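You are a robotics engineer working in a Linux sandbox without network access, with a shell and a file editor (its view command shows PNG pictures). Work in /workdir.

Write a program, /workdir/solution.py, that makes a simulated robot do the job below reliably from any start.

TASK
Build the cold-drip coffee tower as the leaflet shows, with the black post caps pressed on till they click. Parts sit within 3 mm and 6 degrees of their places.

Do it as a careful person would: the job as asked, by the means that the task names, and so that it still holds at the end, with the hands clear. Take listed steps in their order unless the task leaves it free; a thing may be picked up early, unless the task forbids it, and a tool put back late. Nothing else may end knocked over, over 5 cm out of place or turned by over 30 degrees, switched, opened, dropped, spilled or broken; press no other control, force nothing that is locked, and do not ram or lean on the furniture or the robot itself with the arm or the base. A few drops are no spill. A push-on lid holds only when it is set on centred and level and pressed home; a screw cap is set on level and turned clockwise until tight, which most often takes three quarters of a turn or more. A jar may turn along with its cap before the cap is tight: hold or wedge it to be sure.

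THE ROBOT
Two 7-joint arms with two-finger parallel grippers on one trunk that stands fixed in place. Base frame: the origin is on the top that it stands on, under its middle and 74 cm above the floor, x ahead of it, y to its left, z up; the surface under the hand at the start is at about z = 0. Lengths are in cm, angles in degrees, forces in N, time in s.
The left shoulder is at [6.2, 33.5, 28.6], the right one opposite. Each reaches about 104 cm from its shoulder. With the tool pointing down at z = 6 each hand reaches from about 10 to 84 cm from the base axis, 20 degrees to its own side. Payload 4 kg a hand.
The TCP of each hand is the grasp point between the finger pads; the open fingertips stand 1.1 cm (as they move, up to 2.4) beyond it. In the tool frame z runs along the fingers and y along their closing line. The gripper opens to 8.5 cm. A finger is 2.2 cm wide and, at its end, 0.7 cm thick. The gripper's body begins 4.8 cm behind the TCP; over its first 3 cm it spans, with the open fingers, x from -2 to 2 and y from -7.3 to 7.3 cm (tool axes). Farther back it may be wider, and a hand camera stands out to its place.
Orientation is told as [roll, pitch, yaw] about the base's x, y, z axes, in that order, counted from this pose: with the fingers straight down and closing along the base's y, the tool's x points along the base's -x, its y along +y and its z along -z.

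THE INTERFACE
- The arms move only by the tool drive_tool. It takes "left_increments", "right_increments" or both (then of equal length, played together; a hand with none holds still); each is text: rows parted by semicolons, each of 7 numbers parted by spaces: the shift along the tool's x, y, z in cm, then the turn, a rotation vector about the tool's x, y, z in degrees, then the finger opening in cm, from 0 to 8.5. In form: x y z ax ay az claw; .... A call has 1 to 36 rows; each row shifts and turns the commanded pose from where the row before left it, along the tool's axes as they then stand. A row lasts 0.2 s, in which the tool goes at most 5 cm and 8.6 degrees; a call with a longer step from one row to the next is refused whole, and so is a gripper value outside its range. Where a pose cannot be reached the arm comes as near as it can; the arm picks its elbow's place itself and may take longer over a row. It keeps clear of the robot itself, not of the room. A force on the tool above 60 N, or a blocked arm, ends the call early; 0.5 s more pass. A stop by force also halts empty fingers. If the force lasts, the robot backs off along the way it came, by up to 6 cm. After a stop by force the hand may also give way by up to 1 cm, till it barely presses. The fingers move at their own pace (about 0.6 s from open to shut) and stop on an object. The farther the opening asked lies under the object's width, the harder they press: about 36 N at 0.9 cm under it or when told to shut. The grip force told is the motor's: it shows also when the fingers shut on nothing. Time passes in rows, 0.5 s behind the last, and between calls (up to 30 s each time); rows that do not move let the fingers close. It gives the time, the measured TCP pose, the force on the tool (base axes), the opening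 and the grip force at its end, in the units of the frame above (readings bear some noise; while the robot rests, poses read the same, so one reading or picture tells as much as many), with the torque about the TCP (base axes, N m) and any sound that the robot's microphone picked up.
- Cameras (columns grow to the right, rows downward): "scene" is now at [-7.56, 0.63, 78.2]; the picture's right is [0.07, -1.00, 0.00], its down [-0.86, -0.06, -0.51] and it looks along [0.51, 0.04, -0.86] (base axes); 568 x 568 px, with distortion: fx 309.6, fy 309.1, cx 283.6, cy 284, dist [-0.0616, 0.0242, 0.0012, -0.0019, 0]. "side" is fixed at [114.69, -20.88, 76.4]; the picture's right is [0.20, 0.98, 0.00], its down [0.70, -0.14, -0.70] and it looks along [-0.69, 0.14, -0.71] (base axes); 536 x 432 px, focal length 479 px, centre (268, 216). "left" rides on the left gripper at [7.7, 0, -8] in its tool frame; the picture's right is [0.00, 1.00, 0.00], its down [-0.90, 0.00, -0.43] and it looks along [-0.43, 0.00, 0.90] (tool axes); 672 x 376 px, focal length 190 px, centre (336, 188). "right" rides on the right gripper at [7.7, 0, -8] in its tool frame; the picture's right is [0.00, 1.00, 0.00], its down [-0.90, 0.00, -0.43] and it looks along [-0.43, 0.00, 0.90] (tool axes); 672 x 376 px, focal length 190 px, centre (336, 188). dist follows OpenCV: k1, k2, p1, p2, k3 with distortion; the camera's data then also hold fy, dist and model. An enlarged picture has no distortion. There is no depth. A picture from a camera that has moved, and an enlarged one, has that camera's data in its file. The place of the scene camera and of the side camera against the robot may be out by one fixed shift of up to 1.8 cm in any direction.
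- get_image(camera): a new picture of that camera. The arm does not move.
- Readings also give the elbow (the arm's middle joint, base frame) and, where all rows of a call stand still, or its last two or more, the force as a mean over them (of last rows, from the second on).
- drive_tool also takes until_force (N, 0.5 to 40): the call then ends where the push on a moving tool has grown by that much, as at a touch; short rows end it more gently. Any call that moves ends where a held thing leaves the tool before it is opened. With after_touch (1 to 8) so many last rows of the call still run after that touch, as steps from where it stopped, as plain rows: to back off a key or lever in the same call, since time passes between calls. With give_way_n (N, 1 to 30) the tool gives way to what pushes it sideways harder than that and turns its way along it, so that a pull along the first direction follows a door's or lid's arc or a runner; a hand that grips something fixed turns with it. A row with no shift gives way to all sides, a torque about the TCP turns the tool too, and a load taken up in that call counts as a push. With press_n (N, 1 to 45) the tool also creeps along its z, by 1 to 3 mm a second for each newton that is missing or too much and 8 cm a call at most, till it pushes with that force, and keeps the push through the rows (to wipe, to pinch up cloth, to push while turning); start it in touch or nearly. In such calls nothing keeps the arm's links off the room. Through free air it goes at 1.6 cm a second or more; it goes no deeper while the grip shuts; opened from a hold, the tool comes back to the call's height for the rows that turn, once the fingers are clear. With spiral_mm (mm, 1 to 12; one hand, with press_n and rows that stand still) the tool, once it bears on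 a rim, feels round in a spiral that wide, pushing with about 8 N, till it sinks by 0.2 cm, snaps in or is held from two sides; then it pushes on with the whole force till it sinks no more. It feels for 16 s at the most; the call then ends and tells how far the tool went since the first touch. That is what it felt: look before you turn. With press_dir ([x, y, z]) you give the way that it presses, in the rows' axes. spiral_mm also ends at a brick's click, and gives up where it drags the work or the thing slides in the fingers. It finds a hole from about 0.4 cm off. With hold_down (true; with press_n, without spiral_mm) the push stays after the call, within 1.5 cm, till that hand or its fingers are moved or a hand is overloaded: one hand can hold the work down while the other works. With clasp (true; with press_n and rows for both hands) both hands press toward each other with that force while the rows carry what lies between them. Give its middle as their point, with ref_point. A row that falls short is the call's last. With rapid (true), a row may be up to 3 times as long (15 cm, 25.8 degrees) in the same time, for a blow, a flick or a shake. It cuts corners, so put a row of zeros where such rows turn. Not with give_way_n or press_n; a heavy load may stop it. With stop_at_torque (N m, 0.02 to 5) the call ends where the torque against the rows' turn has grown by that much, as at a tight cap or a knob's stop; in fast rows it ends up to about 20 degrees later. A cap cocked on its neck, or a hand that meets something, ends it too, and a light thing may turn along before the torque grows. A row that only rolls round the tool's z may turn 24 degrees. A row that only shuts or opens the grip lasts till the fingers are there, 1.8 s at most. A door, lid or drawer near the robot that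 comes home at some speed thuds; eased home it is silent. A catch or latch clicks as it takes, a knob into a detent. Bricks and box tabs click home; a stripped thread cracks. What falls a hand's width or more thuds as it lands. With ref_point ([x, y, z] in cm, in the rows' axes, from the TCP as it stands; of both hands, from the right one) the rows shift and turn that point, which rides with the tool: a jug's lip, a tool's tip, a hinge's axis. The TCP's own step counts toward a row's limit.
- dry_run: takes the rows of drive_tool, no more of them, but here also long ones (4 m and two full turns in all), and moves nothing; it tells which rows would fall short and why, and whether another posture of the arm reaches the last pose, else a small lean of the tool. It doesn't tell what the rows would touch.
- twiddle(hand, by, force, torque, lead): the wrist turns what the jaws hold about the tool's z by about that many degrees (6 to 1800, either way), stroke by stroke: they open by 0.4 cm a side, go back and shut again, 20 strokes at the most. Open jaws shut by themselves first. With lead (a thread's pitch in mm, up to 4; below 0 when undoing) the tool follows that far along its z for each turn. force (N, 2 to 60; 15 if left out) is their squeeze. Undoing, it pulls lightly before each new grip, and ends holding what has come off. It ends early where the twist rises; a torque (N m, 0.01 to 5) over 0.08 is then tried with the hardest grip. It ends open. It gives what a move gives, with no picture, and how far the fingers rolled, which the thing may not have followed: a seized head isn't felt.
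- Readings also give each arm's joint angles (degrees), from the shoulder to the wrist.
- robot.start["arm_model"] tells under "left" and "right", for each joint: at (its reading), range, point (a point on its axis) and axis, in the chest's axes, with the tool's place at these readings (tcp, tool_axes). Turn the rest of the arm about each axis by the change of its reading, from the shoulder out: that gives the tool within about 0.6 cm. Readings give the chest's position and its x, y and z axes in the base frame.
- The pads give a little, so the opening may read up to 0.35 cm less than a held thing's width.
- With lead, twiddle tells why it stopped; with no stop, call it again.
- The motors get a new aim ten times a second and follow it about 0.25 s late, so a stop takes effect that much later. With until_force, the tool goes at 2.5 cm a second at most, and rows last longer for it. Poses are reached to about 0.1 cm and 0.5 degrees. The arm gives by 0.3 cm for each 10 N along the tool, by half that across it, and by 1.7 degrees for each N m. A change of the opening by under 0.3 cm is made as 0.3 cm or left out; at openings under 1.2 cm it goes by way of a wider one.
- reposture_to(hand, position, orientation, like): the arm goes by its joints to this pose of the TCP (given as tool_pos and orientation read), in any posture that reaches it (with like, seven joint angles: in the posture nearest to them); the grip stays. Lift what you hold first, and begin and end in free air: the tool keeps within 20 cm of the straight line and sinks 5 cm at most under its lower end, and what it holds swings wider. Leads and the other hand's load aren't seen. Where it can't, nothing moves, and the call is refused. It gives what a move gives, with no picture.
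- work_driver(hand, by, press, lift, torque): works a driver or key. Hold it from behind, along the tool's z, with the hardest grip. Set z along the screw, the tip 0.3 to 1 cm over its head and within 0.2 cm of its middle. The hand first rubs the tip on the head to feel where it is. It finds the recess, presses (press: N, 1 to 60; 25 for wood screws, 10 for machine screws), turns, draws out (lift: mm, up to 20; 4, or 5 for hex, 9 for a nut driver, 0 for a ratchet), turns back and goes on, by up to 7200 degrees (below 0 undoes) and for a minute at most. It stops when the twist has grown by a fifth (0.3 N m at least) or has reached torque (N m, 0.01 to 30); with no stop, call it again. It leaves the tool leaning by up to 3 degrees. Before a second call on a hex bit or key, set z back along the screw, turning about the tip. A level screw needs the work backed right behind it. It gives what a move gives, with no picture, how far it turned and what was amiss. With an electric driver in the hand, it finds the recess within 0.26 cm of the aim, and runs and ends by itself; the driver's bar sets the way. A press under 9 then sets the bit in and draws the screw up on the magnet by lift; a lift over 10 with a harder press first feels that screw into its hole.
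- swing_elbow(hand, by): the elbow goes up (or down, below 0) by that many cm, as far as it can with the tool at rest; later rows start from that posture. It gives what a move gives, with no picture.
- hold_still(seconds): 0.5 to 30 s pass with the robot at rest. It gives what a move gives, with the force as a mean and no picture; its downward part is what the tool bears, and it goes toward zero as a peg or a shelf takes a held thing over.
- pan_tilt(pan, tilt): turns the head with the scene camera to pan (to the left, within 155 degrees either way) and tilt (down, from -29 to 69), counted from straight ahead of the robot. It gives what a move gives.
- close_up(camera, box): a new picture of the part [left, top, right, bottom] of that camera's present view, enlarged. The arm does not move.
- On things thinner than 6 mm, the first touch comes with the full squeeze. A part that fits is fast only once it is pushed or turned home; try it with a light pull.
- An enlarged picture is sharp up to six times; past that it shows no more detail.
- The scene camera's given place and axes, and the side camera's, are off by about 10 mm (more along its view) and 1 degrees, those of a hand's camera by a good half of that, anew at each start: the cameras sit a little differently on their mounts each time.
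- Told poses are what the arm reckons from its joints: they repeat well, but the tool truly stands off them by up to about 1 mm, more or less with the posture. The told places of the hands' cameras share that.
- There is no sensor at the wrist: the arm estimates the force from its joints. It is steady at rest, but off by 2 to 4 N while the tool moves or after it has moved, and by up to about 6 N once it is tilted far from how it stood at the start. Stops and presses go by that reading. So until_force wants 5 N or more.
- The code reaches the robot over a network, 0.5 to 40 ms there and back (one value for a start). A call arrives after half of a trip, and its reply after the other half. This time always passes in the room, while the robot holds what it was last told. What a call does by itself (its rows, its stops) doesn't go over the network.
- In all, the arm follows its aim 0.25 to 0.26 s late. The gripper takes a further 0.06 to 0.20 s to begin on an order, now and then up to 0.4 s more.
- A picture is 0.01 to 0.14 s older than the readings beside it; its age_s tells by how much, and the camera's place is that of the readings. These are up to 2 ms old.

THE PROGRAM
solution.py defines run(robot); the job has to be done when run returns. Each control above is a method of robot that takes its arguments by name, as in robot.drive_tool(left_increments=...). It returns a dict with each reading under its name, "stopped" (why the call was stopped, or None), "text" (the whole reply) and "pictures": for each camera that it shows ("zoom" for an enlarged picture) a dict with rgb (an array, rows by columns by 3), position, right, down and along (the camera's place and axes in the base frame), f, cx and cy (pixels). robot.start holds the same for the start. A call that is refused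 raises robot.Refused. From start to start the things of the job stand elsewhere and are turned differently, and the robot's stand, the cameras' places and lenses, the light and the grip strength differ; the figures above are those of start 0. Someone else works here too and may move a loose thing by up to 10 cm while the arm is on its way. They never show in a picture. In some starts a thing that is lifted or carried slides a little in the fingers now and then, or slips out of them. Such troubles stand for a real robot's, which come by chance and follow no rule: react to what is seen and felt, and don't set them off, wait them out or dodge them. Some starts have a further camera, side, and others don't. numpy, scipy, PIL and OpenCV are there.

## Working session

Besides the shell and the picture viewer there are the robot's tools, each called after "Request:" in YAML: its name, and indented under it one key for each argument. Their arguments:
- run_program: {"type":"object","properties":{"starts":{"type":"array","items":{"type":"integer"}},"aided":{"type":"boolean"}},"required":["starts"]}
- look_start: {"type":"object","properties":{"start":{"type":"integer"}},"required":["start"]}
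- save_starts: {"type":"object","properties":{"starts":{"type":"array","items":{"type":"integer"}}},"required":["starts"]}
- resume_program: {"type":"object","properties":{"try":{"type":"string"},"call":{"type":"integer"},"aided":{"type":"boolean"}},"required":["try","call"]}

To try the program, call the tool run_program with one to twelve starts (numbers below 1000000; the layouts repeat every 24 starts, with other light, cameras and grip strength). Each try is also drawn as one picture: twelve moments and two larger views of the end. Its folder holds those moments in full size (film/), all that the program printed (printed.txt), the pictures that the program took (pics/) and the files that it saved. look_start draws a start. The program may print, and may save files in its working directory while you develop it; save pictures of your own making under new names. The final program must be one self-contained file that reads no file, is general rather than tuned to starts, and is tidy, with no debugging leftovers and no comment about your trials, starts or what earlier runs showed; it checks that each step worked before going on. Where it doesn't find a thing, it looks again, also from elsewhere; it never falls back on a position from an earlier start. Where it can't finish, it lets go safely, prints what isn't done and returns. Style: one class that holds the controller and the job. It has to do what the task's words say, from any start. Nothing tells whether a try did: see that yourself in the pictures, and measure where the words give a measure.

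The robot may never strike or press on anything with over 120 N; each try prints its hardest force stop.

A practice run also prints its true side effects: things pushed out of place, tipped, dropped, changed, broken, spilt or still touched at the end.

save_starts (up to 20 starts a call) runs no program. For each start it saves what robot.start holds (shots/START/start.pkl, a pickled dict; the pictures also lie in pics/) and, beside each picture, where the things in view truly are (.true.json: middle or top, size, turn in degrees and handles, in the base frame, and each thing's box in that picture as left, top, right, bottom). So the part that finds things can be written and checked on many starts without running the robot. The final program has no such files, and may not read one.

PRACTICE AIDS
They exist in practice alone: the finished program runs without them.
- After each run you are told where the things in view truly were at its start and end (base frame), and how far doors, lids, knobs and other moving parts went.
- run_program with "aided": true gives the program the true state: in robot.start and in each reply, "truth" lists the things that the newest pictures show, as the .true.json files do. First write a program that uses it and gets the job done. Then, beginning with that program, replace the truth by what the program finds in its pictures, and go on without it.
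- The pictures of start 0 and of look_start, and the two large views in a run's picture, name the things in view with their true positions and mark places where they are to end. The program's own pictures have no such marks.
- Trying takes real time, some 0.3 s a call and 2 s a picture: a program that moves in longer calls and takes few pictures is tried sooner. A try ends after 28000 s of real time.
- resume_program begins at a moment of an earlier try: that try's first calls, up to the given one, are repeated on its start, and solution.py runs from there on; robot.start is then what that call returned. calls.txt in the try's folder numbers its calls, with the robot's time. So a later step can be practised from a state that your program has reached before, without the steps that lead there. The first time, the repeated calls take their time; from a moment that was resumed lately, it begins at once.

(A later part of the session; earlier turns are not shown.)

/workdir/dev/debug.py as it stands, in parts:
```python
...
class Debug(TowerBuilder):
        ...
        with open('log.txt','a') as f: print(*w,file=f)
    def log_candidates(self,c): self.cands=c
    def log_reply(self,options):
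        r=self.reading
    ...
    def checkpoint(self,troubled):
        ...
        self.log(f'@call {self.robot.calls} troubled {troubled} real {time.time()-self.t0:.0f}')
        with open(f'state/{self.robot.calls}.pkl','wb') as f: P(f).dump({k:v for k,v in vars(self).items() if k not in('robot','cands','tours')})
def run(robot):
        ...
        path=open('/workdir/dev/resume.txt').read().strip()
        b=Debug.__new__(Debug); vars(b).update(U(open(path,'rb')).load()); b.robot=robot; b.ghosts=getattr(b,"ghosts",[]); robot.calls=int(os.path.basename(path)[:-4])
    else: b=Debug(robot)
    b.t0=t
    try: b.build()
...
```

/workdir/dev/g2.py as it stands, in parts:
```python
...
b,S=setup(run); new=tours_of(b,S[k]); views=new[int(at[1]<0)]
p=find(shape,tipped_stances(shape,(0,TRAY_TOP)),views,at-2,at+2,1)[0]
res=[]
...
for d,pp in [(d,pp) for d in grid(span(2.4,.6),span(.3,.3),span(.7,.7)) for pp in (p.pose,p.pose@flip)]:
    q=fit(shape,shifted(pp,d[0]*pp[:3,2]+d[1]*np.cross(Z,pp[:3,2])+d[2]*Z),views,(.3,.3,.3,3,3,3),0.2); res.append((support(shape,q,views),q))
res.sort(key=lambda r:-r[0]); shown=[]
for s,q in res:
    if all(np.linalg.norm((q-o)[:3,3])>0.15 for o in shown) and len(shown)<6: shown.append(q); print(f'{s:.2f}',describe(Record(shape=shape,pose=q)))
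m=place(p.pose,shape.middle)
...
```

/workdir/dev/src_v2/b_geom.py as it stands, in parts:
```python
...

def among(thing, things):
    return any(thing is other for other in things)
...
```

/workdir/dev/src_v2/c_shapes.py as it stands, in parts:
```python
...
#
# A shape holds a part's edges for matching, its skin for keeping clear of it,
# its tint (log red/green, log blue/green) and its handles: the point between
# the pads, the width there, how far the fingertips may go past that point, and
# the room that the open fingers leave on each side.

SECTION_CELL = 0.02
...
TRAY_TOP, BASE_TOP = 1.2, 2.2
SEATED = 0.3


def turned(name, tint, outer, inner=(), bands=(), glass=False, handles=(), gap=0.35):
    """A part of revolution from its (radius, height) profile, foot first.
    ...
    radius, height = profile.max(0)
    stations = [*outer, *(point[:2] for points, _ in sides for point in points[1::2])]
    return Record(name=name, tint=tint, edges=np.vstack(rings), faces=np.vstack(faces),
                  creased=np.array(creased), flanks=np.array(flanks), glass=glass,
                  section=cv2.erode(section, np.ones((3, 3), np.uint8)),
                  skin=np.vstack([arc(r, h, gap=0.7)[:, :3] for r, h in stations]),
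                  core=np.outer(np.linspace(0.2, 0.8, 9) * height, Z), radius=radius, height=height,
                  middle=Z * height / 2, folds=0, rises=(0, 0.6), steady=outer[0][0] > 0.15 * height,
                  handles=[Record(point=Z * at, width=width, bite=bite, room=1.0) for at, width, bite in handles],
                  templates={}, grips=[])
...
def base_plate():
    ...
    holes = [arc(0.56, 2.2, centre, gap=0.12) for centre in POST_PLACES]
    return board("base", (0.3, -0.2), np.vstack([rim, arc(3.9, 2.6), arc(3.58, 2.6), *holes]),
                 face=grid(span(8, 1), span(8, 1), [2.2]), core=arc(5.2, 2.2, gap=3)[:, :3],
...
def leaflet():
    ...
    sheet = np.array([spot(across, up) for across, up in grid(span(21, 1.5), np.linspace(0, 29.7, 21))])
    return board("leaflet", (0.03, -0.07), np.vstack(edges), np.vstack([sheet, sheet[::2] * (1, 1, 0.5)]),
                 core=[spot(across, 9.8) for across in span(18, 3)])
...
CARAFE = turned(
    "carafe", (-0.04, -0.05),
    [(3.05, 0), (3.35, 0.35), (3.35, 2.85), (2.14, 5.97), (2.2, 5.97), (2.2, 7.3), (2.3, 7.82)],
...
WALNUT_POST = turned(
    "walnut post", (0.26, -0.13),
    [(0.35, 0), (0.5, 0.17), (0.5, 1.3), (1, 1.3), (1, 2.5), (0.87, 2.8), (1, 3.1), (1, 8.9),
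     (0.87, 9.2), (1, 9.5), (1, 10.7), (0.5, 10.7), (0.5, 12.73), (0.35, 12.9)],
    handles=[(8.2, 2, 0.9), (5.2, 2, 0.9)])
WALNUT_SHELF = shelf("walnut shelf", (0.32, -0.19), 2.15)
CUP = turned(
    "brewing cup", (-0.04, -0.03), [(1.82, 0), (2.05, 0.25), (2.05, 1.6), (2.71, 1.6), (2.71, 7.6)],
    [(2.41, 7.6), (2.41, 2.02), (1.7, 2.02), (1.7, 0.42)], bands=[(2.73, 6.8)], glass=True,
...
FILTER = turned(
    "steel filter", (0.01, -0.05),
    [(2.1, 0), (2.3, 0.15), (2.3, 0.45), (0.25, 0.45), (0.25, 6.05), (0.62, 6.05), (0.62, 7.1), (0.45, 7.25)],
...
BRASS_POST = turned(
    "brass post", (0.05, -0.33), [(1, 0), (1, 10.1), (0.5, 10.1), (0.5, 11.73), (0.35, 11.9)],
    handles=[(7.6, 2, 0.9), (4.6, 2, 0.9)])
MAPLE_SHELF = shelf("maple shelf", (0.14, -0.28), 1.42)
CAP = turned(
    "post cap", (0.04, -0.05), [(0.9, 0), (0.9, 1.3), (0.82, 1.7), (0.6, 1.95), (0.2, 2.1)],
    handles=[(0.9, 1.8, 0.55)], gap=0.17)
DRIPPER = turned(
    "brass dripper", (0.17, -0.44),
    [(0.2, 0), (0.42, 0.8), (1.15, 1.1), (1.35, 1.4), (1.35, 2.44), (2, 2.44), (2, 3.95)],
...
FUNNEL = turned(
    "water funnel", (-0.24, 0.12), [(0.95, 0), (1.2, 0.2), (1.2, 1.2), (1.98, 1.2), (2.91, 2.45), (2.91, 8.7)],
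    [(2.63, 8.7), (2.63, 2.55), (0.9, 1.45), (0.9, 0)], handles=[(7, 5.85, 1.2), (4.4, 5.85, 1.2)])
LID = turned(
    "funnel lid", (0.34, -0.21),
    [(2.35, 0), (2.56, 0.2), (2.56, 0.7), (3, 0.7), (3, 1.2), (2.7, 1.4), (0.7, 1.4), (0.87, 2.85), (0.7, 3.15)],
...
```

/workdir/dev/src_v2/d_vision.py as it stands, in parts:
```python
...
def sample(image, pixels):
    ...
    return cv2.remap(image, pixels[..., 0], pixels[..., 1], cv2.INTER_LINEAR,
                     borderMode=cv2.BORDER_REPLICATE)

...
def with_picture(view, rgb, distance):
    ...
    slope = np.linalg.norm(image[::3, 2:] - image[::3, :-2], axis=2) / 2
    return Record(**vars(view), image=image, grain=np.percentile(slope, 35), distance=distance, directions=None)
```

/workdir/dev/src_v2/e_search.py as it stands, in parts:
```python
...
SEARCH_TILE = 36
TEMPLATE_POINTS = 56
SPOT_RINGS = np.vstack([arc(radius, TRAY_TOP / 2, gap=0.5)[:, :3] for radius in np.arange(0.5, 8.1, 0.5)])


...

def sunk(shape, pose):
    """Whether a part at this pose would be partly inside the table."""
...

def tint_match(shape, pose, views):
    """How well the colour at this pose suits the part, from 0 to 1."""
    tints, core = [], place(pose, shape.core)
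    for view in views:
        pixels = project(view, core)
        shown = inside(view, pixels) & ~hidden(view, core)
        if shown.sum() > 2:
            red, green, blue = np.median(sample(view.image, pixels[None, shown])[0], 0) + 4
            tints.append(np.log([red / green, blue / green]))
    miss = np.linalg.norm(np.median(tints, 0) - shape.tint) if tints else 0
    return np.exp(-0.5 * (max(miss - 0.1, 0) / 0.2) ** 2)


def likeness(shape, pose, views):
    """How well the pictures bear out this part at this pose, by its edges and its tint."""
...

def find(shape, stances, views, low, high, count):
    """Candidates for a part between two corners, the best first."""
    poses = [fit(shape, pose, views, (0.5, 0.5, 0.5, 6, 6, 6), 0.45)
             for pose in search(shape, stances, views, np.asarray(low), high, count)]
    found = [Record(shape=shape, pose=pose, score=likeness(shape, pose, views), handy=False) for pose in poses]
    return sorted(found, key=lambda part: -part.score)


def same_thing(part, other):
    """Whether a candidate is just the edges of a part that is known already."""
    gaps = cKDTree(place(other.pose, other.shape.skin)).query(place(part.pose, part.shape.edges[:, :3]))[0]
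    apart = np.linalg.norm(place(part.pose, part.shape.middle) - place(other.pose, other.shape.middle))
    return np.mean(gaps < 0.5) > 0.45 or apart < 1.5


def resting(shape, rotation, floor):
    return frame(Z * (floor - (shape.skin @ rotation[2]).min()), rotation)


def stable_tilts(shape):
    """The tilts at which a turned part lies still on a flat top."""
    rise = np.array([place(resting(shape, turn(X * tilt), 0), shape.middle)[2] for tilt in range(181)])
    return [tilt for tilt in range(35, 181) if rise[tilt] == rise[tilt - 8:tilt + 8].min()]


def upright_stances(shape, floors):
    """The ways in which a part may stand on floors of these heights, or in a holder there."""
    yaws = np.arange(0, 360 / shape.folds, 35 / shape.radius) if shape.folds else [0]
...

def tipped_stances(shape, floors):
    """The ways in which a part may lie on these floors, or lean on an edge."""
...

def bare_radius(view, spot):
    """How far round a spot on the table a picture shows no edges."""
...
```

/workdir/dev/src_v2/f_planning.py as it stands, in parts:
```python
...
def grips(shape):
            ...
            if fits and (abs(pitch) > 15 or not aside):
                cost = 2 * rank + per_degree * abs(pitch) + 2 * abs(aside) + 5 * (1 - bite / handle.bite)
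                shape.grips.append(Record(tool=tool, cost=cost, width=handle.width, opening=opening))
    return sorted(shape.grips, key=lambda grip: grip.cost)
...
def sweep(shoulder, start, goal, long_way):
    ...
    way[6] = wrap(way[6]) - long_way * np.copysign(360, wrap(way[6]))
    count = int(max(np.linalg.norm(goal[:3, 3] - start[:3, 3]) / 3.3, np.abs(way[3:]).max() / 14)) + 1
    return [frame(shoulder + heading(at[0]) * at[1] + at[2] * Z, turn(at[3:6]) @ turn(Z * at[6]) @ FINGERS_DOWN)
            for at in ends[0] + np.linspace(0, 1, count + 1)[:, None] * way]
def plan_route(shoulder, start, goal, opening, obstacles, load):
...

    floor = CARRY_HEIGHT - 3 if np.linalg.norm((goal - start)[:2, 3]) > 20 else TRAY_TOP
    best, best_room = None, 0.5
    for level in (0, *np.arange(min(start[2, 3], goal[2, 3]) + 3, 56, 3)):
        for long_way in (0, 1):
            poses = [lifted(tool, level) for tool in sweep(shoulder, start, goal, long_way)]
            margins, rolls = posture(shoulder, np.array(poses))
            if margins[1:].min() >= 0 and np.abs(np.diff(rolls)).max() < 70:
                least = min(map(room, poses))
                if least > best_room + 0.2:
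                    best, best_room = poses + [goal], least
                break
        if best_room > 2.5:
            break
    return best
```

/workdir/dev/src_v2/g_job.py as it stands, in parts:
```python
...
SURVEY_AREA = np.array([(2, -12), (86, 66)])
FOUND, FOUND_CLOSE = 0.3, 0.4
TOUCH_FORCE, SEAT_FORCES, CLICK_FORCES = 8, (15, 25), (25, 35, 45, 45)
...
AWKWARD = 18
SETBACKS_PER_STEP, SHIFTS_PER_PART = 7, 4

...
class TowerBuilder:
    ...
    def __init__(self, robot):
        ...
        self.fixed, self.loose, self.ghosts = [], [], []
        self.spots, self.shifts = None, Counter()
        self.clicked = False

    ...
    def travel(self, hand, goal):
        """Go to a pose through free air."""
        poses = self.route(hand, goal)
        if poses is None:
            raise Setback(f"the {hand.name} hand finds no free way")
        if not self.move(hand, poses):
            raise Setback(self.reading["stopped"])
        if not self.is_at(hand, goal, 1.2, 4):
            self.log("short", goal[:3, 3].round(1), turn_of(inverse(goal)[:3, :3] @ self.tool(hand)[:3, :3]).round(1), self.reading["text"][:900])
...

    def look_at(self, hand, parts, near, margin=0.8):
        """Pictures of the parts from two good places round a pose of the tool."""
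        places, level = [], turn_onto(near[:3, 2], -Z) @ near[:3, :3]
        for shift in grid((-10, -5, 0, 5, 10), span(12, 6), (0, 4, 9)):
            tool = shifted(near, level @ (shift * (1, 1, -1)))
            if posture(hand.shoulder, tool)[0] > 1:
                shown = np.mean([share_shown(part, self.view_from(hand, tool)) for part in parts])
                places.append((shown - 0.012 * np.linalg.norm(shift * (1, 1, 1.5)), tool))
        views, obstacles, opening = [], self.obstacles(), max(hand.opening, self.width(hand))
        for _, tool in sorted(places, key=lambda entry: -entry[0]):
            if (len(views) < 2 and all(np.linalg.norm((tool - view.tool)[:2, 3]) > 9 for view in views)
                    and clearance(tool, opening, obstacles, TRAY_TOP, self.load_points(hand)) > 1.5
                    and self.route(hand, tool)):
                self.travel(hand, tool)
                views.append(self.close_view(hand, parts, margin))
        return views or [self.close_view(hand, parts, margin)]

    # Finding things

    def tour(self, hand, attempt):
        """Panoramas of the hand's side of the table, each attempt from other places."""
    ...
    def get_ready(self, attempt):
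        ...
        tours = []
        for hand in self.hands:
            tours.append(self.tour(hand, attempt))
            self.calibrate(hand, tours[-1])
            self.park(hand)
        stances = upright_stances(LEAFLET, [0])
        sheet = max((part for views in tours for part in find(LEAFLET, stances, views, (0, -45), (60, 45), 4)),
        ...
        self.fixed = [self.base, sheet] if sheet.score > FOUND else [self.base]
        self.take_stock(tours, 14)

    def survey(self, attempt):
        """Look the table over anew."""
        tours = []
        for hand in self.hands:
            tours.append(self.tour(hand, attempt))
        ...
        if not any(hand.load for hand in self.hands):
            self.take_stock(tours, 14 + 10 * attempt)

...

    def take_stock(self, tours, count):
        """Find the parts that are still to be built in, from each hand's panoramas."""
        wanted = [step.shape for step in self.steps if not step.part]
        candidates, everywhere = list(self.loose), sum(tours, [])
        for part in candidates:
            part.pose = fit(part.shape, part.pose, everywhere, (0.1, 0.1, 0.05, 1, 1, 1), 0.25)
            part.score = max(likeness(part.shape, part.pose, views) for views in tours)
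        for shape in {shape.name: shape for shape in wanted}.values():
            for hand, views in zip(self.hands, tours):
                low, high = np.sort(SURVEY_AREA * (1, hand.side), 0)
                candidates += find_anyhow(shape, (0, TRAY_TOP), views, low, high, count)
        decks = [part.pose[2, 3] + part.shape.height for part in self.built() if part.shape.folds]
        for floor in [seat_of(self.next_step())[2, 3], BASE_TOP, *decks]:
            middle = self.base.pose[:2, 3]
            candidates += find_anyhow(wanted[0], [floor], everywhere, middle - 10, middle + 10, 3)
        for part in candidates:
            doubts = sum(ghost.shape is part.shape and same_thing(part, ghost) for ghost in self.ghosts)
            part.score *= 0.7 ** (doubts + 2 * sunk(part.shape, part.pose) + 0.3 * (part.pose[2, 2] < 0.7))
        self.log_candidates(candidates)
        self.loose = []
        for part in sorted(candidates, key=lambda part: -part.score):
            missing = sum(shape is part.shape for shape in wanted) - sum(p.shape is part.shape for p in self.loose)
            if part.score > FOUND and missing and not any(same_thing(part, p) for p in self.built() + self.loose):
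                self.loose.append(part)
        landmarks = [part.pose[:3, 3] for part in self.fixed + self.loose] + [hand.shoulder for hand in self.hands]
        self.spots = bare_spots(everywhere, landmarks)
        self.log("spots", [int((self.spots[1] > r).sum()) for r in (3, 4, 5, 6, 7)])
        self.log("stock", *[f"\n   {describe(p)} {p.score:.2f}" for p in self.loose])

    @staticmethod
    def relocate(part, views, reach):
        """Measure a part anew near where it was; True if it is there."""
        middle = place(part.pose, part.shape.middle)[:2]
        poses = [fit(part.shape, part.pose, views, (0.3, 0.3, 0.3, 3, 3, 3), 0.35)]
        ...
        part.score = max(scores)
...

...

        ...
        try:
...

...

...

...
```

```bash
cd /workdir; python3 dev/m.py 2 0.85 runs/018_start35/dbg/{119,120,122,123}_*; grep -i "spiral" runs/018_start35/log.txt | head -3 | cut -c1-400
```

```text
   pressed to {'spiral_mm': 4} [0.11 0.01 1.13] [0.5, -1.1, 5.0]
   pressed to {'spiral_mm': 4} [ 0.13 -0.06  1.15] [-0.6, -2.0, 6.5]
```

View /workdir/pics/m1.png

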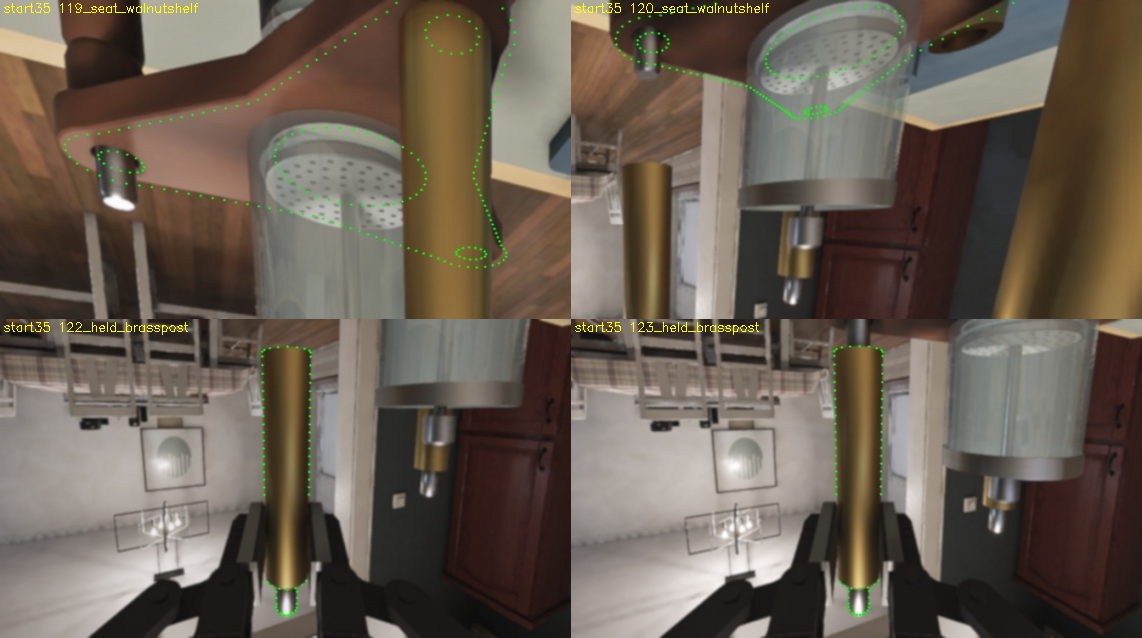

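```bash
cd /workdir/dev; python3 - <<'E'
from ed import *
edit('src/c_shapes.py',
("""# A shape holds a part's edges for matching, its skin for keeping clear of it,
# its tint (log red/green, log blue/green) and its handles: the point between
# the pads, the width there, how far the fingertips may go past that point, and
# the room that the open fingers leave on each side.
""","""# A shape holds a part's edges for matching, its skin for keeping clear of it,
# the tint of its core (warmth, yellowness and the spread of each) and its
# handles: the point between the pads, the width there, how far the fingertips
# may go past that point, and the room that the open fingers leave on each side.
"""),
("""SEATED = 0.3
""","""SEATED = 0.3
WALNUT, MAPLE, BRASS = (0.34, -0.01, 0.25, 0.08), (0.27, 0.15, 0.25, 0.09), (0.3, 0.27, 0.35, 0.13)
BLUE, GREY, CLEAR = (-0.25, 0.02, 0.2, 0.1), (0.03, 0.02, 0.2, 0.09), (0, 0.04, 0.4, 0.2)
"""),
("""    stations = [*outer, *(point[:2] for points, _ in sides for point in points[1::2])]
""","""    stations = [*outer, *(point[:2] for points, _ in sides for point in points[1::2])]
    skin = np.vstack([arc(r, h, gap=0.7)[:, :3] for r, h in stations])
    core = skin[np.hypot(*skin[:, :2].T) > 0.6 * radius]
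    core = core.mean(0) + (core - core.mean(0))[::len(core) // 60 + 1] * (0.8, 0.8, 0.95)
"""),
("""                  section=cv2.erode(section, np.ones((3, 3), np.uint8)),
                  skin=np.vstack([arc(r, h, gap=0.7)[:, :3] for r, h in stations]),
                  core=np.outer(np.linspace(0.2, 0.8, 9) * height, Z), radius=radius, height=height,
                  middle=Z * height / 2, folds=0, rises=(0, 0.6), steady=outer[0][0] > 0.15 * height,
""","""                  section=cv2.erode(section, np.ones((3, 3), np.uint8)), skin=skin, core=core,
                  radius=radius, height=height, middle=Z * height / 2, folds=0, rises=(0, 0.6),
                  steady=outer[0][0] > 0.08 * height,
"""),
('board("base", (0.3, -0.2)','board("base", WALNUT'),
('board("leaflet", (0.03, -0.07)','board("leaflet", CLEAR'),
('"carafe", (-0.04, -0.05)','"carafe", CLEAR'),
('"walnut post", (0.26, -0.13)','"walnut post", WALNUT'),
('"walnut shelf", (0.32, -0.19)','"walnut shelf", WALNUT'),
('"brewing cup", (-0.04, -0.03)','"brewing cup", CLEAR'),
('"steel filter", (0.01, -0.05)','"steel filter", GREY'),
('"brass post", (0.05, -0.33)','"brass post", BRASS'),
('"maple shelf", (0.14, -0.28)','"maple shelf", MAPLE'),
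('"post cap", (0.04, -0.05)','"post cap", GREY'),
('"brass dripper", (0.17, -0.44)','"brass dripper", BRASS'),
('"water funnel", (-0.24, 0.12)','"water funnel", BLUE'),
('"funnel lid", (0.34, -0.21)','"funnel lid", WALNUT'),
)
between('src/e_search.py','def tint_match','def likeness','''def tint_match(shape, pose, views):
    """The share of the part's core that shows the part's colour at this pose."""
    matches, core = [0.5], place(pose, shape.core)
    for view in views:
        pixels = project(view, core)
        shown = inside(view, pixels) & ~hidden(view, core)
        if shown.any():
            miss = (np.log(sample(view.image, pixels[None, shown])[0] + 4) @ TINT_AXES - shape.tint[:2]) / shape.tint[2:]
            matches.extend(np.exp(-0.5 * (np.linalg.norm(miss, axis=1) - 0.5).clip(0) ** 2 * 2))
    return np.mean(matches)


''')
edit('src/e_search.py',("TEMPLATE_POINTS = 56\n","TEMPLATE_POINTS = 56\nTINT_AXES = np.array([(0.85, -0.52), (-0.33, 1.37), (-0.52, -0.85)])\n"))
edit('src/d_vision.py',("""                     borderMode=cv2.BORDER_REPLICATE)""","""                     borderMode=cv2.BORDER_REPLICATE).astype(np.float32, copy=False)"""))
E
cat > g4.py <<'E'
from sv import *
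import sys,collections
R=collections.defaultdict(list)
for run in ['018_start35','018_start31','018_start42','018_start26','018_start37','018_start39','018_start40','018_start38','017_start25','017_start28','017_start29','017_start32']:
    b,S=setup(run); st=sorted(glob.glob(f'/workdir/runs/{run}/state/*.pkl'),key=lambda f:int(os.path.basename(f)[:-4]))[1]
    D=U(open(st,'rb')).load(); T=tours_of(b,S[0])
    for p in D['loose']+D['fixed']:
        v=T[int(p.pose[1,3]<0)]
        R[p.shape.name].append(tint_match(p.shape,p.pose,v))
        if p.shape in (WALNUT_POST,BRASS_POST) if False else p.shape.name in('walnut post','brass post'):
            o=BRASS_POST if p.shape is WALNUT_POST else WALNUT_POST
            R[p.shape.name+' as other'].append(tint_match(o,shifted(p.pose,Z*(1 if o is BRASS_POST else -1)),v))
for k,v in R.items(): print(f'{k:22s}',np.percentile(v,[0,10,50,90,100]).round(2))
E
python3 g4.py
```

```text
walnut shelf           [0.89 0.91 0.96 0.98 0.98]
maple shelf            [0.94 0.95 0.97 0.98 0.99]
post cap               [0.93 0.96 0.98 1.   1.  ]
brass dripper          [0.6  0.68 0.74 0.82 0.82]
water funnel           [0.91 0.94 0.99 0.99 0.99]
brass post             [0.09 0.72 0.75 0.79 0.89]
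brass post as other    [0.01 0.05 0.09 0.13 0.91]
steel filter           [0.92 0.99 1.   1.   1.  ]
funnel lid             [0.86 0.87 0.95 0.97 0.99]
walnut post            [0.26 0.86 0.91 0.94 0.95]
walnut post as other   [0.07 0.09 0.12 0.16 0.62]
carafe                 [0.99 0.99 1.   1.   1.  ]
brewing cup            [1. 1. 1. 1. 1.]
base                   [0.93 0.93 0.96 0.98 0.99]
leaflet                [0.97 0.98 0.98 0.98 0.98]
```

```bash
cd /workdir/dev; python3 - <<'E'
from ed import *
# ---- search
between('src/e_search.py','def find(shape','def same_thing','''def find(shape, stances, views, low, high, count):
    """Candidates for a part between two corners, the best first."""
    poses = [fit(shape, pose, views, (0.5, 0.5, 0.5, 6, 6, 6), 0.45)
             for some in np.array_split(stances, len(stances) // 300 + 1)
             for pose in search(shape, some, views, np.asarray(low), high, count)]
    found = [Record(shape=shape, pose=pose, score=likeness(shape, pose, views), handy=False) for pose in poses]
    return sorted(found, key=lambda part: -part.score)


def is_upright(part):
    return part.pose[2, 2] > 0.98


def refined(part, views, reach):
    """The likeliest pose near a part's own; one that lies is also tried end for end, and higher or lower."""
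    shape, middle = part.shape, place(part.pose, part.shape.middle)[:2]
    stances = [part.pose]
    if not is_upright(part) and not shape.folds:
        stances = [shifted(pose, rise * Z) for pose in (part.pose, part.pose @ frame(2 * shape.middle, turn(X * 180)))
                   for rise in (0, -0.7, 0.7)]
    poses = [part.pose, *(pose for stance in stances
                          for pose in search(shape, stance[None], views, middle - reach, middle + reach, 3))]
    poses = [fit(shape, pose, views, (0.3, 0.3, 0.3, 3, 3, 3), 0.35) for pose in poses]
    return max(poses, key=lambda pose: likeness(shape, pose, views) * (not sunk(shape, pose)))


''')
between('src/e_search.py','def tipped_stances','def bare_radius','''def tipped_stances(shape, floors, tilts):
    """The ways in which a part may rest on these floors at these tilts."""
    stances = []
    for tilt in tilts:
        count = int(np.sin(np.radians(tilt)) * max(5 * np.hypot(shape.height / 2, shape.radius), 16)) + 1
        stances += [resting(shape, turn(heading(360 * k / count) * tilt) @ stance[:3, :3], floor)
                    for k in range(count) for floor in floors
                    for stance in upright_stances(shape, [0])[::len(shape.rises)]]
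    return np.array(stances)


def find_at_rest(shape, floors, views, low, high, count):
    """Candidates for a part that stands, lies or sits askew on an edge between two corners."""
    stances = [upright_stances(shape, floors)]
    if shape.radius > 1.5:
        stances.append(tipped_stances(shape, floors[:1], [12] if shape.folds else [14, 27]))
    if not shape.folds:
        stances.append(tipped_stances(shape, floors, {90, *stable_tilts(shape)}))
    return [part for some in stances for part in find(shape, some, views, low, high, count)]


def find_propped(shape, floors, views, low, high, count):
    """Candidates for a part that leans on something, at any tilt."""
    tilts = (12, 26, 42, 60) if shape.folds else (*range(10, 180, 12), 88)
    return find(shape, tipped_stances(shape, floors, tilts), views, low, high, count)


''')
edit('src/c_shapes.py',
("handles=[(8.2, 2, 0.9), (5.2, 2, 0.9)])","handles=[(height, 2, 0.9) for height in (8.2, 6.7, 5.2, 3.9, 9.9)])\nCOLLAR = turned(\"collar\", BLUE, [(1.25, 0), (1.25, 1.3), (0.55, 1.3)])"),
("handles=[(7.6, 2, 0.9), (4.6, 2, 0.9)])","handles=[(height, 2, 0.9) for height in (7.6, 6.1, 4.6, 9.1, 3.1)])"))
edit('src/f_planning.py',("cost = 2 * rank + per_degree","cost = min(2 * rank, 1 + rank) + per_degree"))
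between('src/f_planning.py','    count = int(max(np.linalg.norm(goal[:3, 3]','    return [frame(shoulder + heading','''    count = 2 * int(max(np.linalg.norm(goal[:3, 3] - start[:3, 3]) / 3.3, np.abs(way[3:]).max() / 14)) + 2
''')
between('src/f_planning.py','    floor = CARRY_HEIGHT - 3',None,'''    floor = CARRY_HEIGHT - 3 if np.linalg.norm((goal - start)[:2, 3]) > 20 else TRAY_TOP
    ends = [(end, room(end)) for end in (start, goal)]
    best, best_room, climbing_room = None, 0.5, FAR
    for level in (0, *np.arange(min(start[2, 3], goal[2, 3]) + 3, 56, 3)):
        for end, own_room in ends:
            rooms = [room(shifted(end, rise * Z)) for rise in level - end[2, 3] - (0, 1.5) if rise > 0]
            climbing_room = min([climbing_room, *(gap for gap in rooms if gap < own_room - 0.3)])
        for long_way in (0, 1):
            poses = [lifted(tool, level) for tool in sweep(shoulder, start, goal, long_way)]
            margins, rolls = posture(shoulder, np.array(poses))
            if margins[2:].min() >= 0 and np.abs(np.diff(rolls)).max() < 40:
                least = min(climbing_room, *map(room, poses))
                if least > best_room + 0.2:
                    best, best_room = poses[::2] + [goal], least
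                break
        if best_room > min(2.5, climbing_room - 0.2):
            break
    return best
''')
edit('src/f_planning.py',("level - end[2, 3] - (0, 1.5) if","np.subtract(level - end[2, 3], (0, 1.5)) if"))
# ---- job
edit('src/g_job.py',
("FOUND, FOUND_CLOSE = 0.3, 0.4","FOUND, SURE, FOUND_CLOSE = 0.27, 0.38, 0.4"),
("SETBACKS_PER_STEP, SHIFTS_PER_PART = 7, 4","SETBACKS_PER_STEP, SHIFTS_PER_PART = 9, 5"),
("        self.spots, self.shifts = None, Counter()\n","        self.first_views, self.first_stock = [], []\n        self.spots, self.shifts = None, Counter()\n"),
("""        poses = self.route(hand, goal)
        if poses is None:
""","""        poses = self.route(hand, goal)
        if poses is None and not self.is_parked(hand):
            self.unfold(hand)
            poses = self.route(hand, goal)
        if poses is None:
"""),
("""        self.take_stock(tours, 14)
""","""        self.take_stock(tours, 14)
        self.first_views = [keepsake(view) for views in tours for view in views]
        self.first_stock = [Record(**vars(part)) for part in self.loose]
        self.fixed += [Record(shape=COLLAR, pose=part.pose)
                       for part in self.loose if part.shape is WALNUT_POST and is_upright(part)]
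"""),
("self.take_stock(tours, 14 + 10 * attempt)","self.take_stock(tours, 14 + 5 * attempt)"),
)
between('src/g_job.py','    def look_at','    # Finding things','''    def look_at(self, hand, parts, near, margin=0.8):
        """Pictures of the parts from two good places round a pose of the tool, with the fingers down."""
        places, level = [], turn_onto(near[:3, 2], -Z) @ near[:3, :3]
        for shift in grid((-10, -5, 0, 5, 10), span(12, 6), (0, 4, 9, 16)):
            tool = frame(near[:3, 3] + level @ (shift * (1, 1, -1)), level)
            if posture(hand.shoulder, tool)[0] > 1:
                shown = np.mean([share_shown(part, self.view_from(hand, tool)) for part in parts])
                places.append((shown - 0.012 * np.linalg.norm(shift * (1, 1, 1.5)), tool))
        views, obstacles, opening = [], self.obstacles(), max(hand.opening, self.width(hand))
        for _, tool in sorted(places, key=lambda entry: -entry[0]):
            if (len(views) < 2 and all(np.linalg.norm((tool - view.tool)[:2, 3]) > 9 for view in views)
                    and clearance(tool, opening, obstacles, TRAY_TOP, self.load_points(hand)) > 1.5
                    and (not views or self.route(hand, tool))):
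                self.travel(hand, tool)
                views.append(self.close_view(hand, parts, margin))
        if not views:
            raise Setback(f"the {hand.name} hand finds no place to look from")
        return views

''')
between('src/g_job.py','    def take_stock','    def confirm','''    def take_stock(self, tours, count):
        """Find the parts that are still to be built in, from each hand's panoramas."""
        wanted = Counter(step.shape.name for step in self.steps if not step.part)
        shapes = {step.shape.name: step.shape for step in self.steps if not step.part}
        candidates, everywhere = list(self.loose), sum(tours, [])
        for part in candidates:
            part.pose = fit(part.shape, part.pose, everywhere, (0.1, 0.1, 0.05, 1, 1, 1), 0.25)
            part.score = max(likeness(part.shape, part.pose, views) for views in tours)
            part.merit = self.merit(part)
        for shape in shapes.values():
            candidates += self.look_for(shape, find_at_rest, tours, count)
        sure = Counter(part.shape.name for part in self.select(candidates, wanted) if part.merit > SURE)
        for name in wanted - sure:
            self.log("lacking", name)
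            candidates += self.look_for(shapes[name], find_propped, tours, count // 2)
        self.loose = self.select(candidates, wanted)
        for part in self.loose:
            if not is_upright(part):
                part.pose = refined(part, max(tours, key=lambda views: support(part.shape, part.pose, views)), 2.5)
        landmarks = [part.pose[:3, 3] for part in self.fixed + self.loose] + [hand.shoulder for hand in self.hands]
        self.spots = bare_spots(everywhere, landmarks)
        self.log_stock(candidates)

    def look_for(self, shape, finder, tours, count):
        """Candidates for a part on the table and, if its turn has come, on the tower."""
        found, step, middle = [], self.next_step(), self.base.pose[:2, 3]
        for hand, views in zip(self.hands, tours):
            found += finder(shape, (0, TRAY_TOP), views, *np.sort(SURVEY_AREA * (1, hand.side), 0), count)
        decks = [part.pose[2, 3] + part.shape.height for part in self.built() if part.shape.folds]
        for floor in [seat_of(step)[2, 3], BASE_TOP, *decks] * (shape is step.shape):
            found += finder(shape, [floor], sum(tours, []), middle - 10, middle + 10, 3)
        for part in found:
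            part.merit = self.merit(part)
        return found

    def merit(self, part):
        """A candidate's score, less what speaks against it: earlier failures, its pose, and edges that were there before."""
        def matches(others):
            return sum(other.shape is part.shape and same_thing(part, other) for other in others)

        merit = part.score * 0.7 ** (matches(self.ghosts) + 2 * sunk(part.shape, part.pose) + 0.3 * (not is_upright(part)))
        if part.score > FOUND and self.first_views and not matches(self.first_stock):
            merit *= 1 - 0.8 * np.clip(likeness(part.shape, part.pose, self.first_views) / part.score - 0.25, 0, 0.75)
        return merit

    def select(self, candidates, wanted):
        """The best candidates, as many of each kind as are wanted."""
        chosen = []
        for part in sorted(candidates, key=lambda part: -part.merit):
            if (part.score > FOUND and sum(other.shape is part.shape for other in chosen) < wanted[part.shape.name]
                    and not any(same_thing(part, other) for other in self.built() + chosen)):
                chosen.append(part)
        return chosen

    def relocate(self, part, views, reach):
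        """Measure a part anew near where it was; True if it is there."""
        pose = refined(part, views, reach)
        self.log(f"   relocate {support(part.shape, pose, views):.2f} tint {tint_match(part.shape, pose, views):.2f}", (pose - part.pose)[:3, 3].round(2))
        seen = support(part.shape, pose, views) > FOUND_CLOSE and tint_match(part.shape, pose, views) > 0.3
        if seen:
            part.pose = pose
        return seen

''')
edit('src/g_job.py',
("views = self.look_at(hand, [part], plan.take @ frame(-8 * Z), 1.5)\n            seen = self.relocate(part, views, 1.5)",
 "views = self.look_at(hand, [part], shifted(plan.take, 8 * Z), 2)\n            seen = self.relocate(part, views, 2)"),
("""f"{part.score:.2f} cost""","""f"cost"""),
("""self.log("   check", f"{part.score:.2f}", ""","""self.log("   check", """),
("""            if not self.move(hand, [plan.take], 0.5, until_force=TOUCH_FORCE):
                self.log("   met at", (inverse(plan.take) @ self.tool(hand))[:3, 3].round(2), self.reading[hand.name + "_contact_force"])
                raise Setback(f"the fingers met something at the {part.shape.name}")
""","""            if not self.move(hand, [plan.take], 0.5, until_force=TOUCH_FORCE):
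                self.log("   met at", (inverse(plan.take) @ self.tool(hand))[:3, 3].round(2), self.reading[hand.name + "_contact_force"])
                if not self.is_at(hand, plan.take, plan.grip.bite + 0.4, 4):
                    raise Setback(f"the fingers met something at the {part.shape.name}")
"""),
("views = self.look_at(hand, [part], self.tool(hand) @ frame(-3 * Z))","views = self.look_at(hand, [part], shifted(self.tool(hand), 3 * Z))"),
("""            part.pose = plan.target
            self.set_down(plan.hand)
            self.relocate(part, self.look_at(plan.hand, [part], self.tool(plan.hand), 3), 3)
""","""            self.set_down(plan.hand, [plan.target])
"""),
("""            self.withdraw()
            for hand in self.hands:
                if hand.load:
                    self.set_down(hand)
                    self.park(hand)
        except (Setback, self.robot.Refused) as setback:
            print(f"The hands are not clear: {setback}")
""","""            self.withdraw()
            self.empty_hands()
        except (Setback, self.robot.Refused) as setback:
            print(f"Setback at the end: {setback}")
        for hand in self.hands:
            if hand.load:
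                self.feel_down(hand, self.tool(hand)[2, 3])
                self.let_go(hand, Record(shape=hand.load.shape, pose=self.tool(hand) @ hand.held))
                self.rise(hand, PARKING[2] - self.tool(hand)[2, 3])
"""),
("""                    for hand in self.hands:
                        if hand.load and (attempt % 3 == 0 or hand.load.shape is not step.shape):
                            self.set_down(hand)
                            self.park(hand)
""","""                    if attempt % 2 == 0 or any(hand.load and hand.load.shape is not step.shape for hand in self.hands):
                        self.empty_hands()
"""),
("""    def build(self):
""","""    def empty_hands(self):
        for hand in self.hands:
            if hand.load:
                rests = [*self.free_rests(hand.load), hand.load.pose]
                self.set_down(hand, sorted(rests, key=lambda pose: -round(pose[2, 2])))
                self.park(hand)

    def build(self):
"""),
)
between('src/g_job.py','    def set_down','    def height_over','''    def set_down(self, hand, rests):
        """Leave the hand's load on the table, at the first of these poses that the hand can bring it to."""
        part = hand.load
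        tool = next((tool for pose in rests if (tool := self.hold_at(hand, pose)) is not None), None)
        if tool is None:
            raise Setback(f"the {part.shape.name} cannot be set down from this grip")
        self.travel(hand, shifted(tool, 3 * Z))
        pose = tool @ hand.held
        self.measure_load(hand)
        self.move(hand, [shifted(pose, 2 * Z) @ inverse(hand.held)], 0.8)
        self.feel_down(hand, 2.5 + TRAY_TOP)
        part.pose, part.handy = self.tool(hand) @ hand.held, False
        self.log("   set down", describe(part), self.reading[hand.name + "_contact_force"])
        self.loose.append(part)
        self.let_go(hand, part)
        if not self.relocate(part, self.look_at(hand, [part], shifted(self.tool(hand), 3 * Z), 3), 3):
            raise Setback(f"the {part.shape.name} did not stay where it was put")

''')
edit('src/f_planning.py',("shape.grips.append(Record(tool=tool, cost=cost, width=handle.width, opening=opening))","shape.grips.append(Record(tool=tool, cost=cost, width=handle.width, opening=opening, bite=bite))"))
edit('src/d_vision.py',("""distance=distance, directions=None)
""",'''distance=distance, directions=None)


def keepsake(view):
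    """The view in a form that takes little memory."""
    return Record(**{**vars(view), "image": cv2.convertScaleAbs(view.image), "directions": None})
'''))
# ---- debug
edit('dev/debug.py',
("    def log_candidates(self,c): self.cands=c\n",'''    def log_stock(self,c):
        self.cands=c; T=[]
        if hasattr(self.robot,'r'):
            T=self.robot.get_image(camera='scene').get('truth') or []
            T=T['things'] if isinstance(T,dict) else T
            pickle.dump(T,open(f'truth{self.robot.calls}.pkl','wb'))
        self.log('stock',len(self.loose),'of',sum(not s.part for s in self.steps),'spots',[int((self.spots[1]>r).sum()) for r in (3,5,7)])
        for p in self.loose:
            m=place(p.pose,p.shape.middle); ts=[t for t in T if t['name'].endswith(p.shape.name)]
            t=min(ts,key=lambda t:np.linalg.norm(t['centre']-m),default=None)
            bad=t is not None and np.linalg.norm(t['centre']-m)>(2.2 if p.shape.folds else .6) and p.shape is not CAP
            fresh=self.first_stock and not any(q.shape is p.shape and np.abs(q.pose-p.pose)[:3,2:].max()<.4 for q in self.first_stock)
            if bad or fresh or p.merit<SURE or not is_upright(p):
                rival=max([q.merit for q in c if q.shape is p.shape and not any(same_thing(q,o) for o in self.loose+self.built())],default=0)
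                self.log('   S','BAD' if bad else '',describe(p),f'score {p.score:.2f} merit {p.merit:.2f} rival {rival:.2f}',*([[(t['centre'],t['tilt']) for t in ts]] if bad else []))
        for name in Counter(s.shape.name for s in self.steps if not s.part)-Counter(p.shape.name for p in self.loose):
            self.log('   S MISSING',name,[(t['centre'],t['tilt']) for t in T if t['name'].endswith(name)])
    # practice drops
    def pick(self,plan,lift):
        self.arm=None
        cfg=json.load(open('/workdir/dev/drops.json')) if os.path.exists('/workdir/dev/drops.json') else {}
        name=plan.part.shape.name
        if self.dropped[name]<cfg.get('most',1) and self.rng.random()<cfg.get(name,0): self.arm=[plan.hand,int(self.rng.integers(3,cfg.get('rows',32)))]
        super().pick(plan,lift)
    def drive(self,hand,rows,**o):
        a=getattr(self,'arm',None)
        if a and hand is a[0] and hand.load is not None and not o and hand.opening==0:
            if a[1]>=len(rows): a[1]-=len(rows)
            else:
                self.arm=None; k=min(a[1],31); rows=list(rows[:k+4])+[np.zeros(6)]*4; w=min(self.width(hand)+1.2,8.5)
                text='; '.join(' '.join(f'{v:.4f}' for v in (*r,0 if i<k else w)) for i,r in enumerate(rows[:36]))
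                self.robot.drive_tool(**{hand.name+'_increments':text})
                self.reading=self.robot.drive_tool(**{hand.name+'_increments':'; '.join(['0 0 0 0 0 0 0']*3)})
                self.reading['stopped']='practice drop'; self.dropped[hand.load.shape.name]+=1
                self.log('DROP',hand.load.shape.name,self.tool(hand)[:3,3].round(0),'width',self.width(hand))
                return False
        return super().drive(hand,rows,**o)
'''),
("if k not in('robot','cands','tours')})","if k not in('robot','cands','tours','first_views')})\n        if self.first_views and not os.path.exists('state/first.pk'): pickle.dump(self.first_views,open('state/first.pk','wb'))"),
("b.ghosts=getattr(b,\"ghosts\",[]);","b.first_views=pickle.load(open(os.path.dirname(path)+'/first.pk','rb'));"),
("    else: b=Debug(robot)\n","    else: b=Debug(robot); b.dropped=Counter(); b.rng=np.random.default_rng(int(robot.start['pictures']['scene']['rgb'].sum()))\n"),
)
E
python3 -c "import debug"; sed -i 's/tipped_stances(shape,(0,TRAY_TOP))/tipped_stances(shape,(0,TRAY_TOP),[90])/' g1.py g2.py
cat > g5.py <<'E'
from sv import *
import sys
# replay the stock-taking of a recorded run: run, survey index, number of built steps
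class Loud(Quiet):
    def log(self,*w): print(*w,flush=True)
run=sys.argv[1]; b,S=setup(run); b.__class__=Loud; t=time.time()
T=tours_of(b,S[0]); b.take_stock(T,14); b.first_views=[keepsake(v) for vs in T for v in vs]; b.first_stock=[Record(**vars(p)) for p in b.loose]; del T
print(f'{time.time()-t:.0f}s')
for arg in sys.argv[2:]:
    k,n=map(int,arg.split(':')); t=time.time()
    for s,p in zip(b.steps[:n],finished_tower(b.base)): s.part=p
    b.loose=[]; b.take_stock(tours_of(b,S[k]),14); print(f'{time.time()-t:.0f}s')
E
python3 g5.py 021_start43 1:8 3:9 > /tmp/a.txt 2>&1 & python3 g5.py 018_start35 2:9 5:9 > /tmp/b.txt 2>&1; wait; cat /tmp/a.txt /tmp/b.txt
```

```text
stock 17 of 17 spots [91, 28, 4]
   S  funnel lid [53.08 39.12  2.67] tilt 29.0 score 0.60 merit 0.54 rival 0.28
72s
lacking brass post
stock 9 of 9 spots [124, 45, 13]
   S  funnel lid [53.08 39.15  2.68] tilt 28.9 score 0.59 merit 0.53 rival 0.21
   S  brass post [ 43.82 -38.09   1.57] tilt 90.2 score 0.46 merit 0.41 rival 0.40
57s
stock 8 of 8 spots [122, 39, 10]
   S  funnel lid [53.05 39.14  2.62] tilt 29.0 score 0.62 merit 0.55 rival 0.24
   S  brass post [47.67  4.39 18.68] tilt 0.9 score 0.43 merit 0.43 rival 0.40
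41s
stock 17 of 17 spots [94, 18, 1]
   S  funnel lid [66.22 19.79  2.45] tilt 20.2 score 0.60 merit 0.54 rival 0.23
70s
stock 8 of 8 spots [105, 21, 0]
   S  post cap [ 34.19 -16.     0.98] tilt 86.0 score 0.72 merit 0.65 rival 0.41
   S  funnel lid [66.24 19.83  2.4 ] tilt 20.1 score 0.59 merit 0.53 rival 0.19
   S  brass post [ 34.43 -30.3    2.26] tilt 90.7 score 0.54 merit 0.49 rival 0.46
41s
stock 8 of 8 spots [132, 29, 0]
   S  post cap [ 34.17 -15.98   0.96] tilt 90.8 score 0.70 merit 0.63 rival 0.42
   S  funnel lid [66.22 19.94  2.31] tilt 20.0 score 0.62 merit 0.56 rival 0.19
   S  brass post [ 21.19 -53.65   1.18] tilt 89.8 score 0.58 merit 0.52 rival 0.46
44s
```

```bash
cd /workdir/dev; python3 - <<'E'
from ed import *
between('src/e_search.py','def sunk','def likeness','''def plausibility(shape, pose):
    """A factor that speaks against poses inside the table, and against tipped parts that hover just over it."""
    lowest = place(pose, shape.skin)[:, 2].min()
    return 0.5 if lowest < -0.45 else 0.85 if 0.3 < lowest < TRAY_TOP - 0.3 and not is_upright(pose) else 1


def tint_match(shape, pose, views):
    """The share of the part's core that shows the part's colour at this pose, highlights aside."""
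    matches, core = [0.5], place(pose, shape.core)
    for view in views:
        pixels = project(view, core)
        colours = sample(view.image, pixels[None].clip(-1e4, 1e4))[0]
        colours = colours[inside(view, pixels) & ~hidden(view, core) & (colours.max(1) < HIGHLIGHT)]
        miss = (np.log(colours + 4) @ TINT_AXES - shape.tint[:2]) / shape.tint[2:]
        matches.extend(np.exp(-(np.linalg.norm(miss, axis=1) - 0.5).clip(0) ** 2))
    return np.mean(matches)


''')
edit('src/e_search.py',("TINT_AXES =","HIGHLIGHT = 235\nTINT_AXES ="),
('''def is_upright(part):
    return part.pose[2, 2] > 0.98


''',''),("not is_upright(part) and","not is_upright(part.pose) and"),("* (not sunk(shape, pose)))","* plausibility(shape, pose))"))
edit('src/b_geom.py',("def among(",'''def is_upright(pose):
    return pose[2, 2] > 0.98


def among('''))
edit('src/g_job.py',("is_upright(part)","is_upright(part.pose)"),
("merit = part.score * 0.7 ** (matches(self.ghosts) + 2 * sunk(part.shape, part.pose) + 0.3 * (not is_upright(part.pose)))",
 "merit = part.score * plausibility(part.shape, part.pose) * 0.7 ** matches(self.ghosts)\n        merit *= 1 if is_upright(part.pose) else 0.9"))
edit('dev/debug.py',("is_upright(p)","is_upright(p.pose)"))
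s=open('g2.py').read().replace("res.append((support(shape,q,views),q))","res.append((likeness(shape,q,views),q))").replace("print(f'{s:.2f}',","print(f'{s:.2f} {support(shape,q,views):.2f} {tint_match(shape,q,views):.2f}',")
open('g2.py','w').write(s)
E
python3 g2.py 021_start43 1 "brass post" "(41.3,-37.5)"; python3 g2.py 021_start43 2 "brass post" "(43.3,-37.9)"; python3 g4.py
```

```text
0.53 0.55 0.94 brass post [ 43.43 -38.     2.32] tilt 89.6
0.47 0.56 0.78 brass post [ 43.82 -38.09   1.57] tilt 90.2
0.47 0.54 0.81 brass post [ 43.16 -37.95   1.55] tilt 90.6
0.46 0.53 0.81 brass post [ 43.36 -37.97   1.59] tilt 89.8
0.45 0.48 0.92 brass post [ 41.68 -37.6    2.28] tilt 90.5
0.45 0.49 0.89 brass post [ 44.06 -38.15   2.32] tilt 90.0
0.54 0.56 0.94 brass post [ 43.46 -38.01   2.27] tilt 89.4
0.49 0.51 0.94 brass post [ 43.64 -38.03   2.31] tilt 89.6
0.48 0.51 0.91 brass post [ 41.69 -37.62   2.25] tilt 90.5
0.44 0.51 0.81 brass post [ 43.4  -38.     1.51] tilt 89.3
0.43 0.50 0.80 brass post [ 43.13 -37.95   1.48] tilt 90.4
0.43 0.50 0.78 brass post [ 43.86 -38.11   1.5 ] tilt 89.7
walnut shelf           [0.89 0.91 0.96 0.98 0.98]
maple shelf            [0.92 0.94 0.97 0.98 0.98]
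post cap               [0.93 0.96 0.98 1.   1.  ]
brass dripper          [0.66 0.77 0.81 0.86 0.88]
water funnel           [0.91 0.94 0.99 0.99 0.99]
brass post             [0.09 0.74 0.78 0.82 0.89]
brass post as other    [0.01 0.05 0.08 0.12 0.91]
steel filter           [0.92 0.99 1.   1.   1.  ]
funnel lid             [0.86 0.87 0.95 0.97 0.99]
walnut post            [0.26 0.86 0.91 0.94 0.95]
walnut post as other   [0.07 0.09 0.12 0.16 0.62]
carafe                 [0.99 0.99 1.   1.   1.  ]
brewing cup            [1. 1. 1. 1. 1.]
base                   [0.93 0.93 0.96 0.98 0.99]
leaflet                [0.97 0.98 0.98 0.98 0.98]
```

```bash
cd /workdir/dev; sed -i 's/if m and m.score>0.3: fake.append(f.{sh.name} {m.score:.2f}.)/if m and m.merit>0.3: fake.append(f"{sh.name} {m.merit:.2f}")/; s/key=lambda p:p.score,default/key=lambda p:p.merit,default/; s/elif p.score<0.5: out.append(f.{p.shape.name} {p.score:.2f}.)/elif p.merit<0.45: out.append(f"{p.shape.name} {p.merit:.2f}")/' ts.py; (timeout 560 python3 ts.py 0 1 2 3 4 5 > /tmp/a.txt 2>&1 & timeout 560 python3 ts.py 6 7 8 9 10 11 > /tmp/b.txt 2>&1; wait); cat /tmp/a.txt /tmp/b.txt
```

```text
0 17 66s FALSE: post cap 0.47, brass dripper 0.34
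1 17 73s FALSE: steel filter 0.33, brass post 0.35, post cap 0.41
2 17 79s steel filter 0.44 | FALSE: post cap 0.32
3 17 74s FALSE: steel filter 0.31, brass post 0.36, post cap 0.43, brass dripper 0.31
4 17 74s FALSE: post cap 0.48, water funnel 0.31
5 17 70s FALSE: brass post 0.37, post cap 0.36
6 17 71s FALSE: steel filter 0.32, brass post 0.33, post cap 0.37, brass dripper 0.33
7 17 73s brass post 0.44 | FALSE: steel filter 0.33, brass post 0.31, post cap 0.40
8 17 79s funnel lid 0.45 | brewing cup 0.44 | FALSE: post cap 0.38
9 17 75s brass dripper 0.40 | FALSE: brass post 0.32, post cap 0.40
10 17 73s FALSE: post cap 0.41, water funnel 0.35
11 17 69s FALSE: brass post 0.38, post cap 0.39, brass dripper 0.35
```

```bash
cd /workdir; cp solution.py dev/solution_v2.py; sh dev/stub.sh; cat > dev/drops.json <<'E'
{"rows":28,"most":1,"carafe":0.25,"walnut post":0.2,"walnut shelf":0.2,"brewing cup":0.35,"steel filter":0.35,"brass post":0.25,"maple shelf":0.2,"post cap":0.25,"brass dripper":0.45,"water funnel":0.45,"funnel lid":0.45}
E
```

```text
(no output)
```

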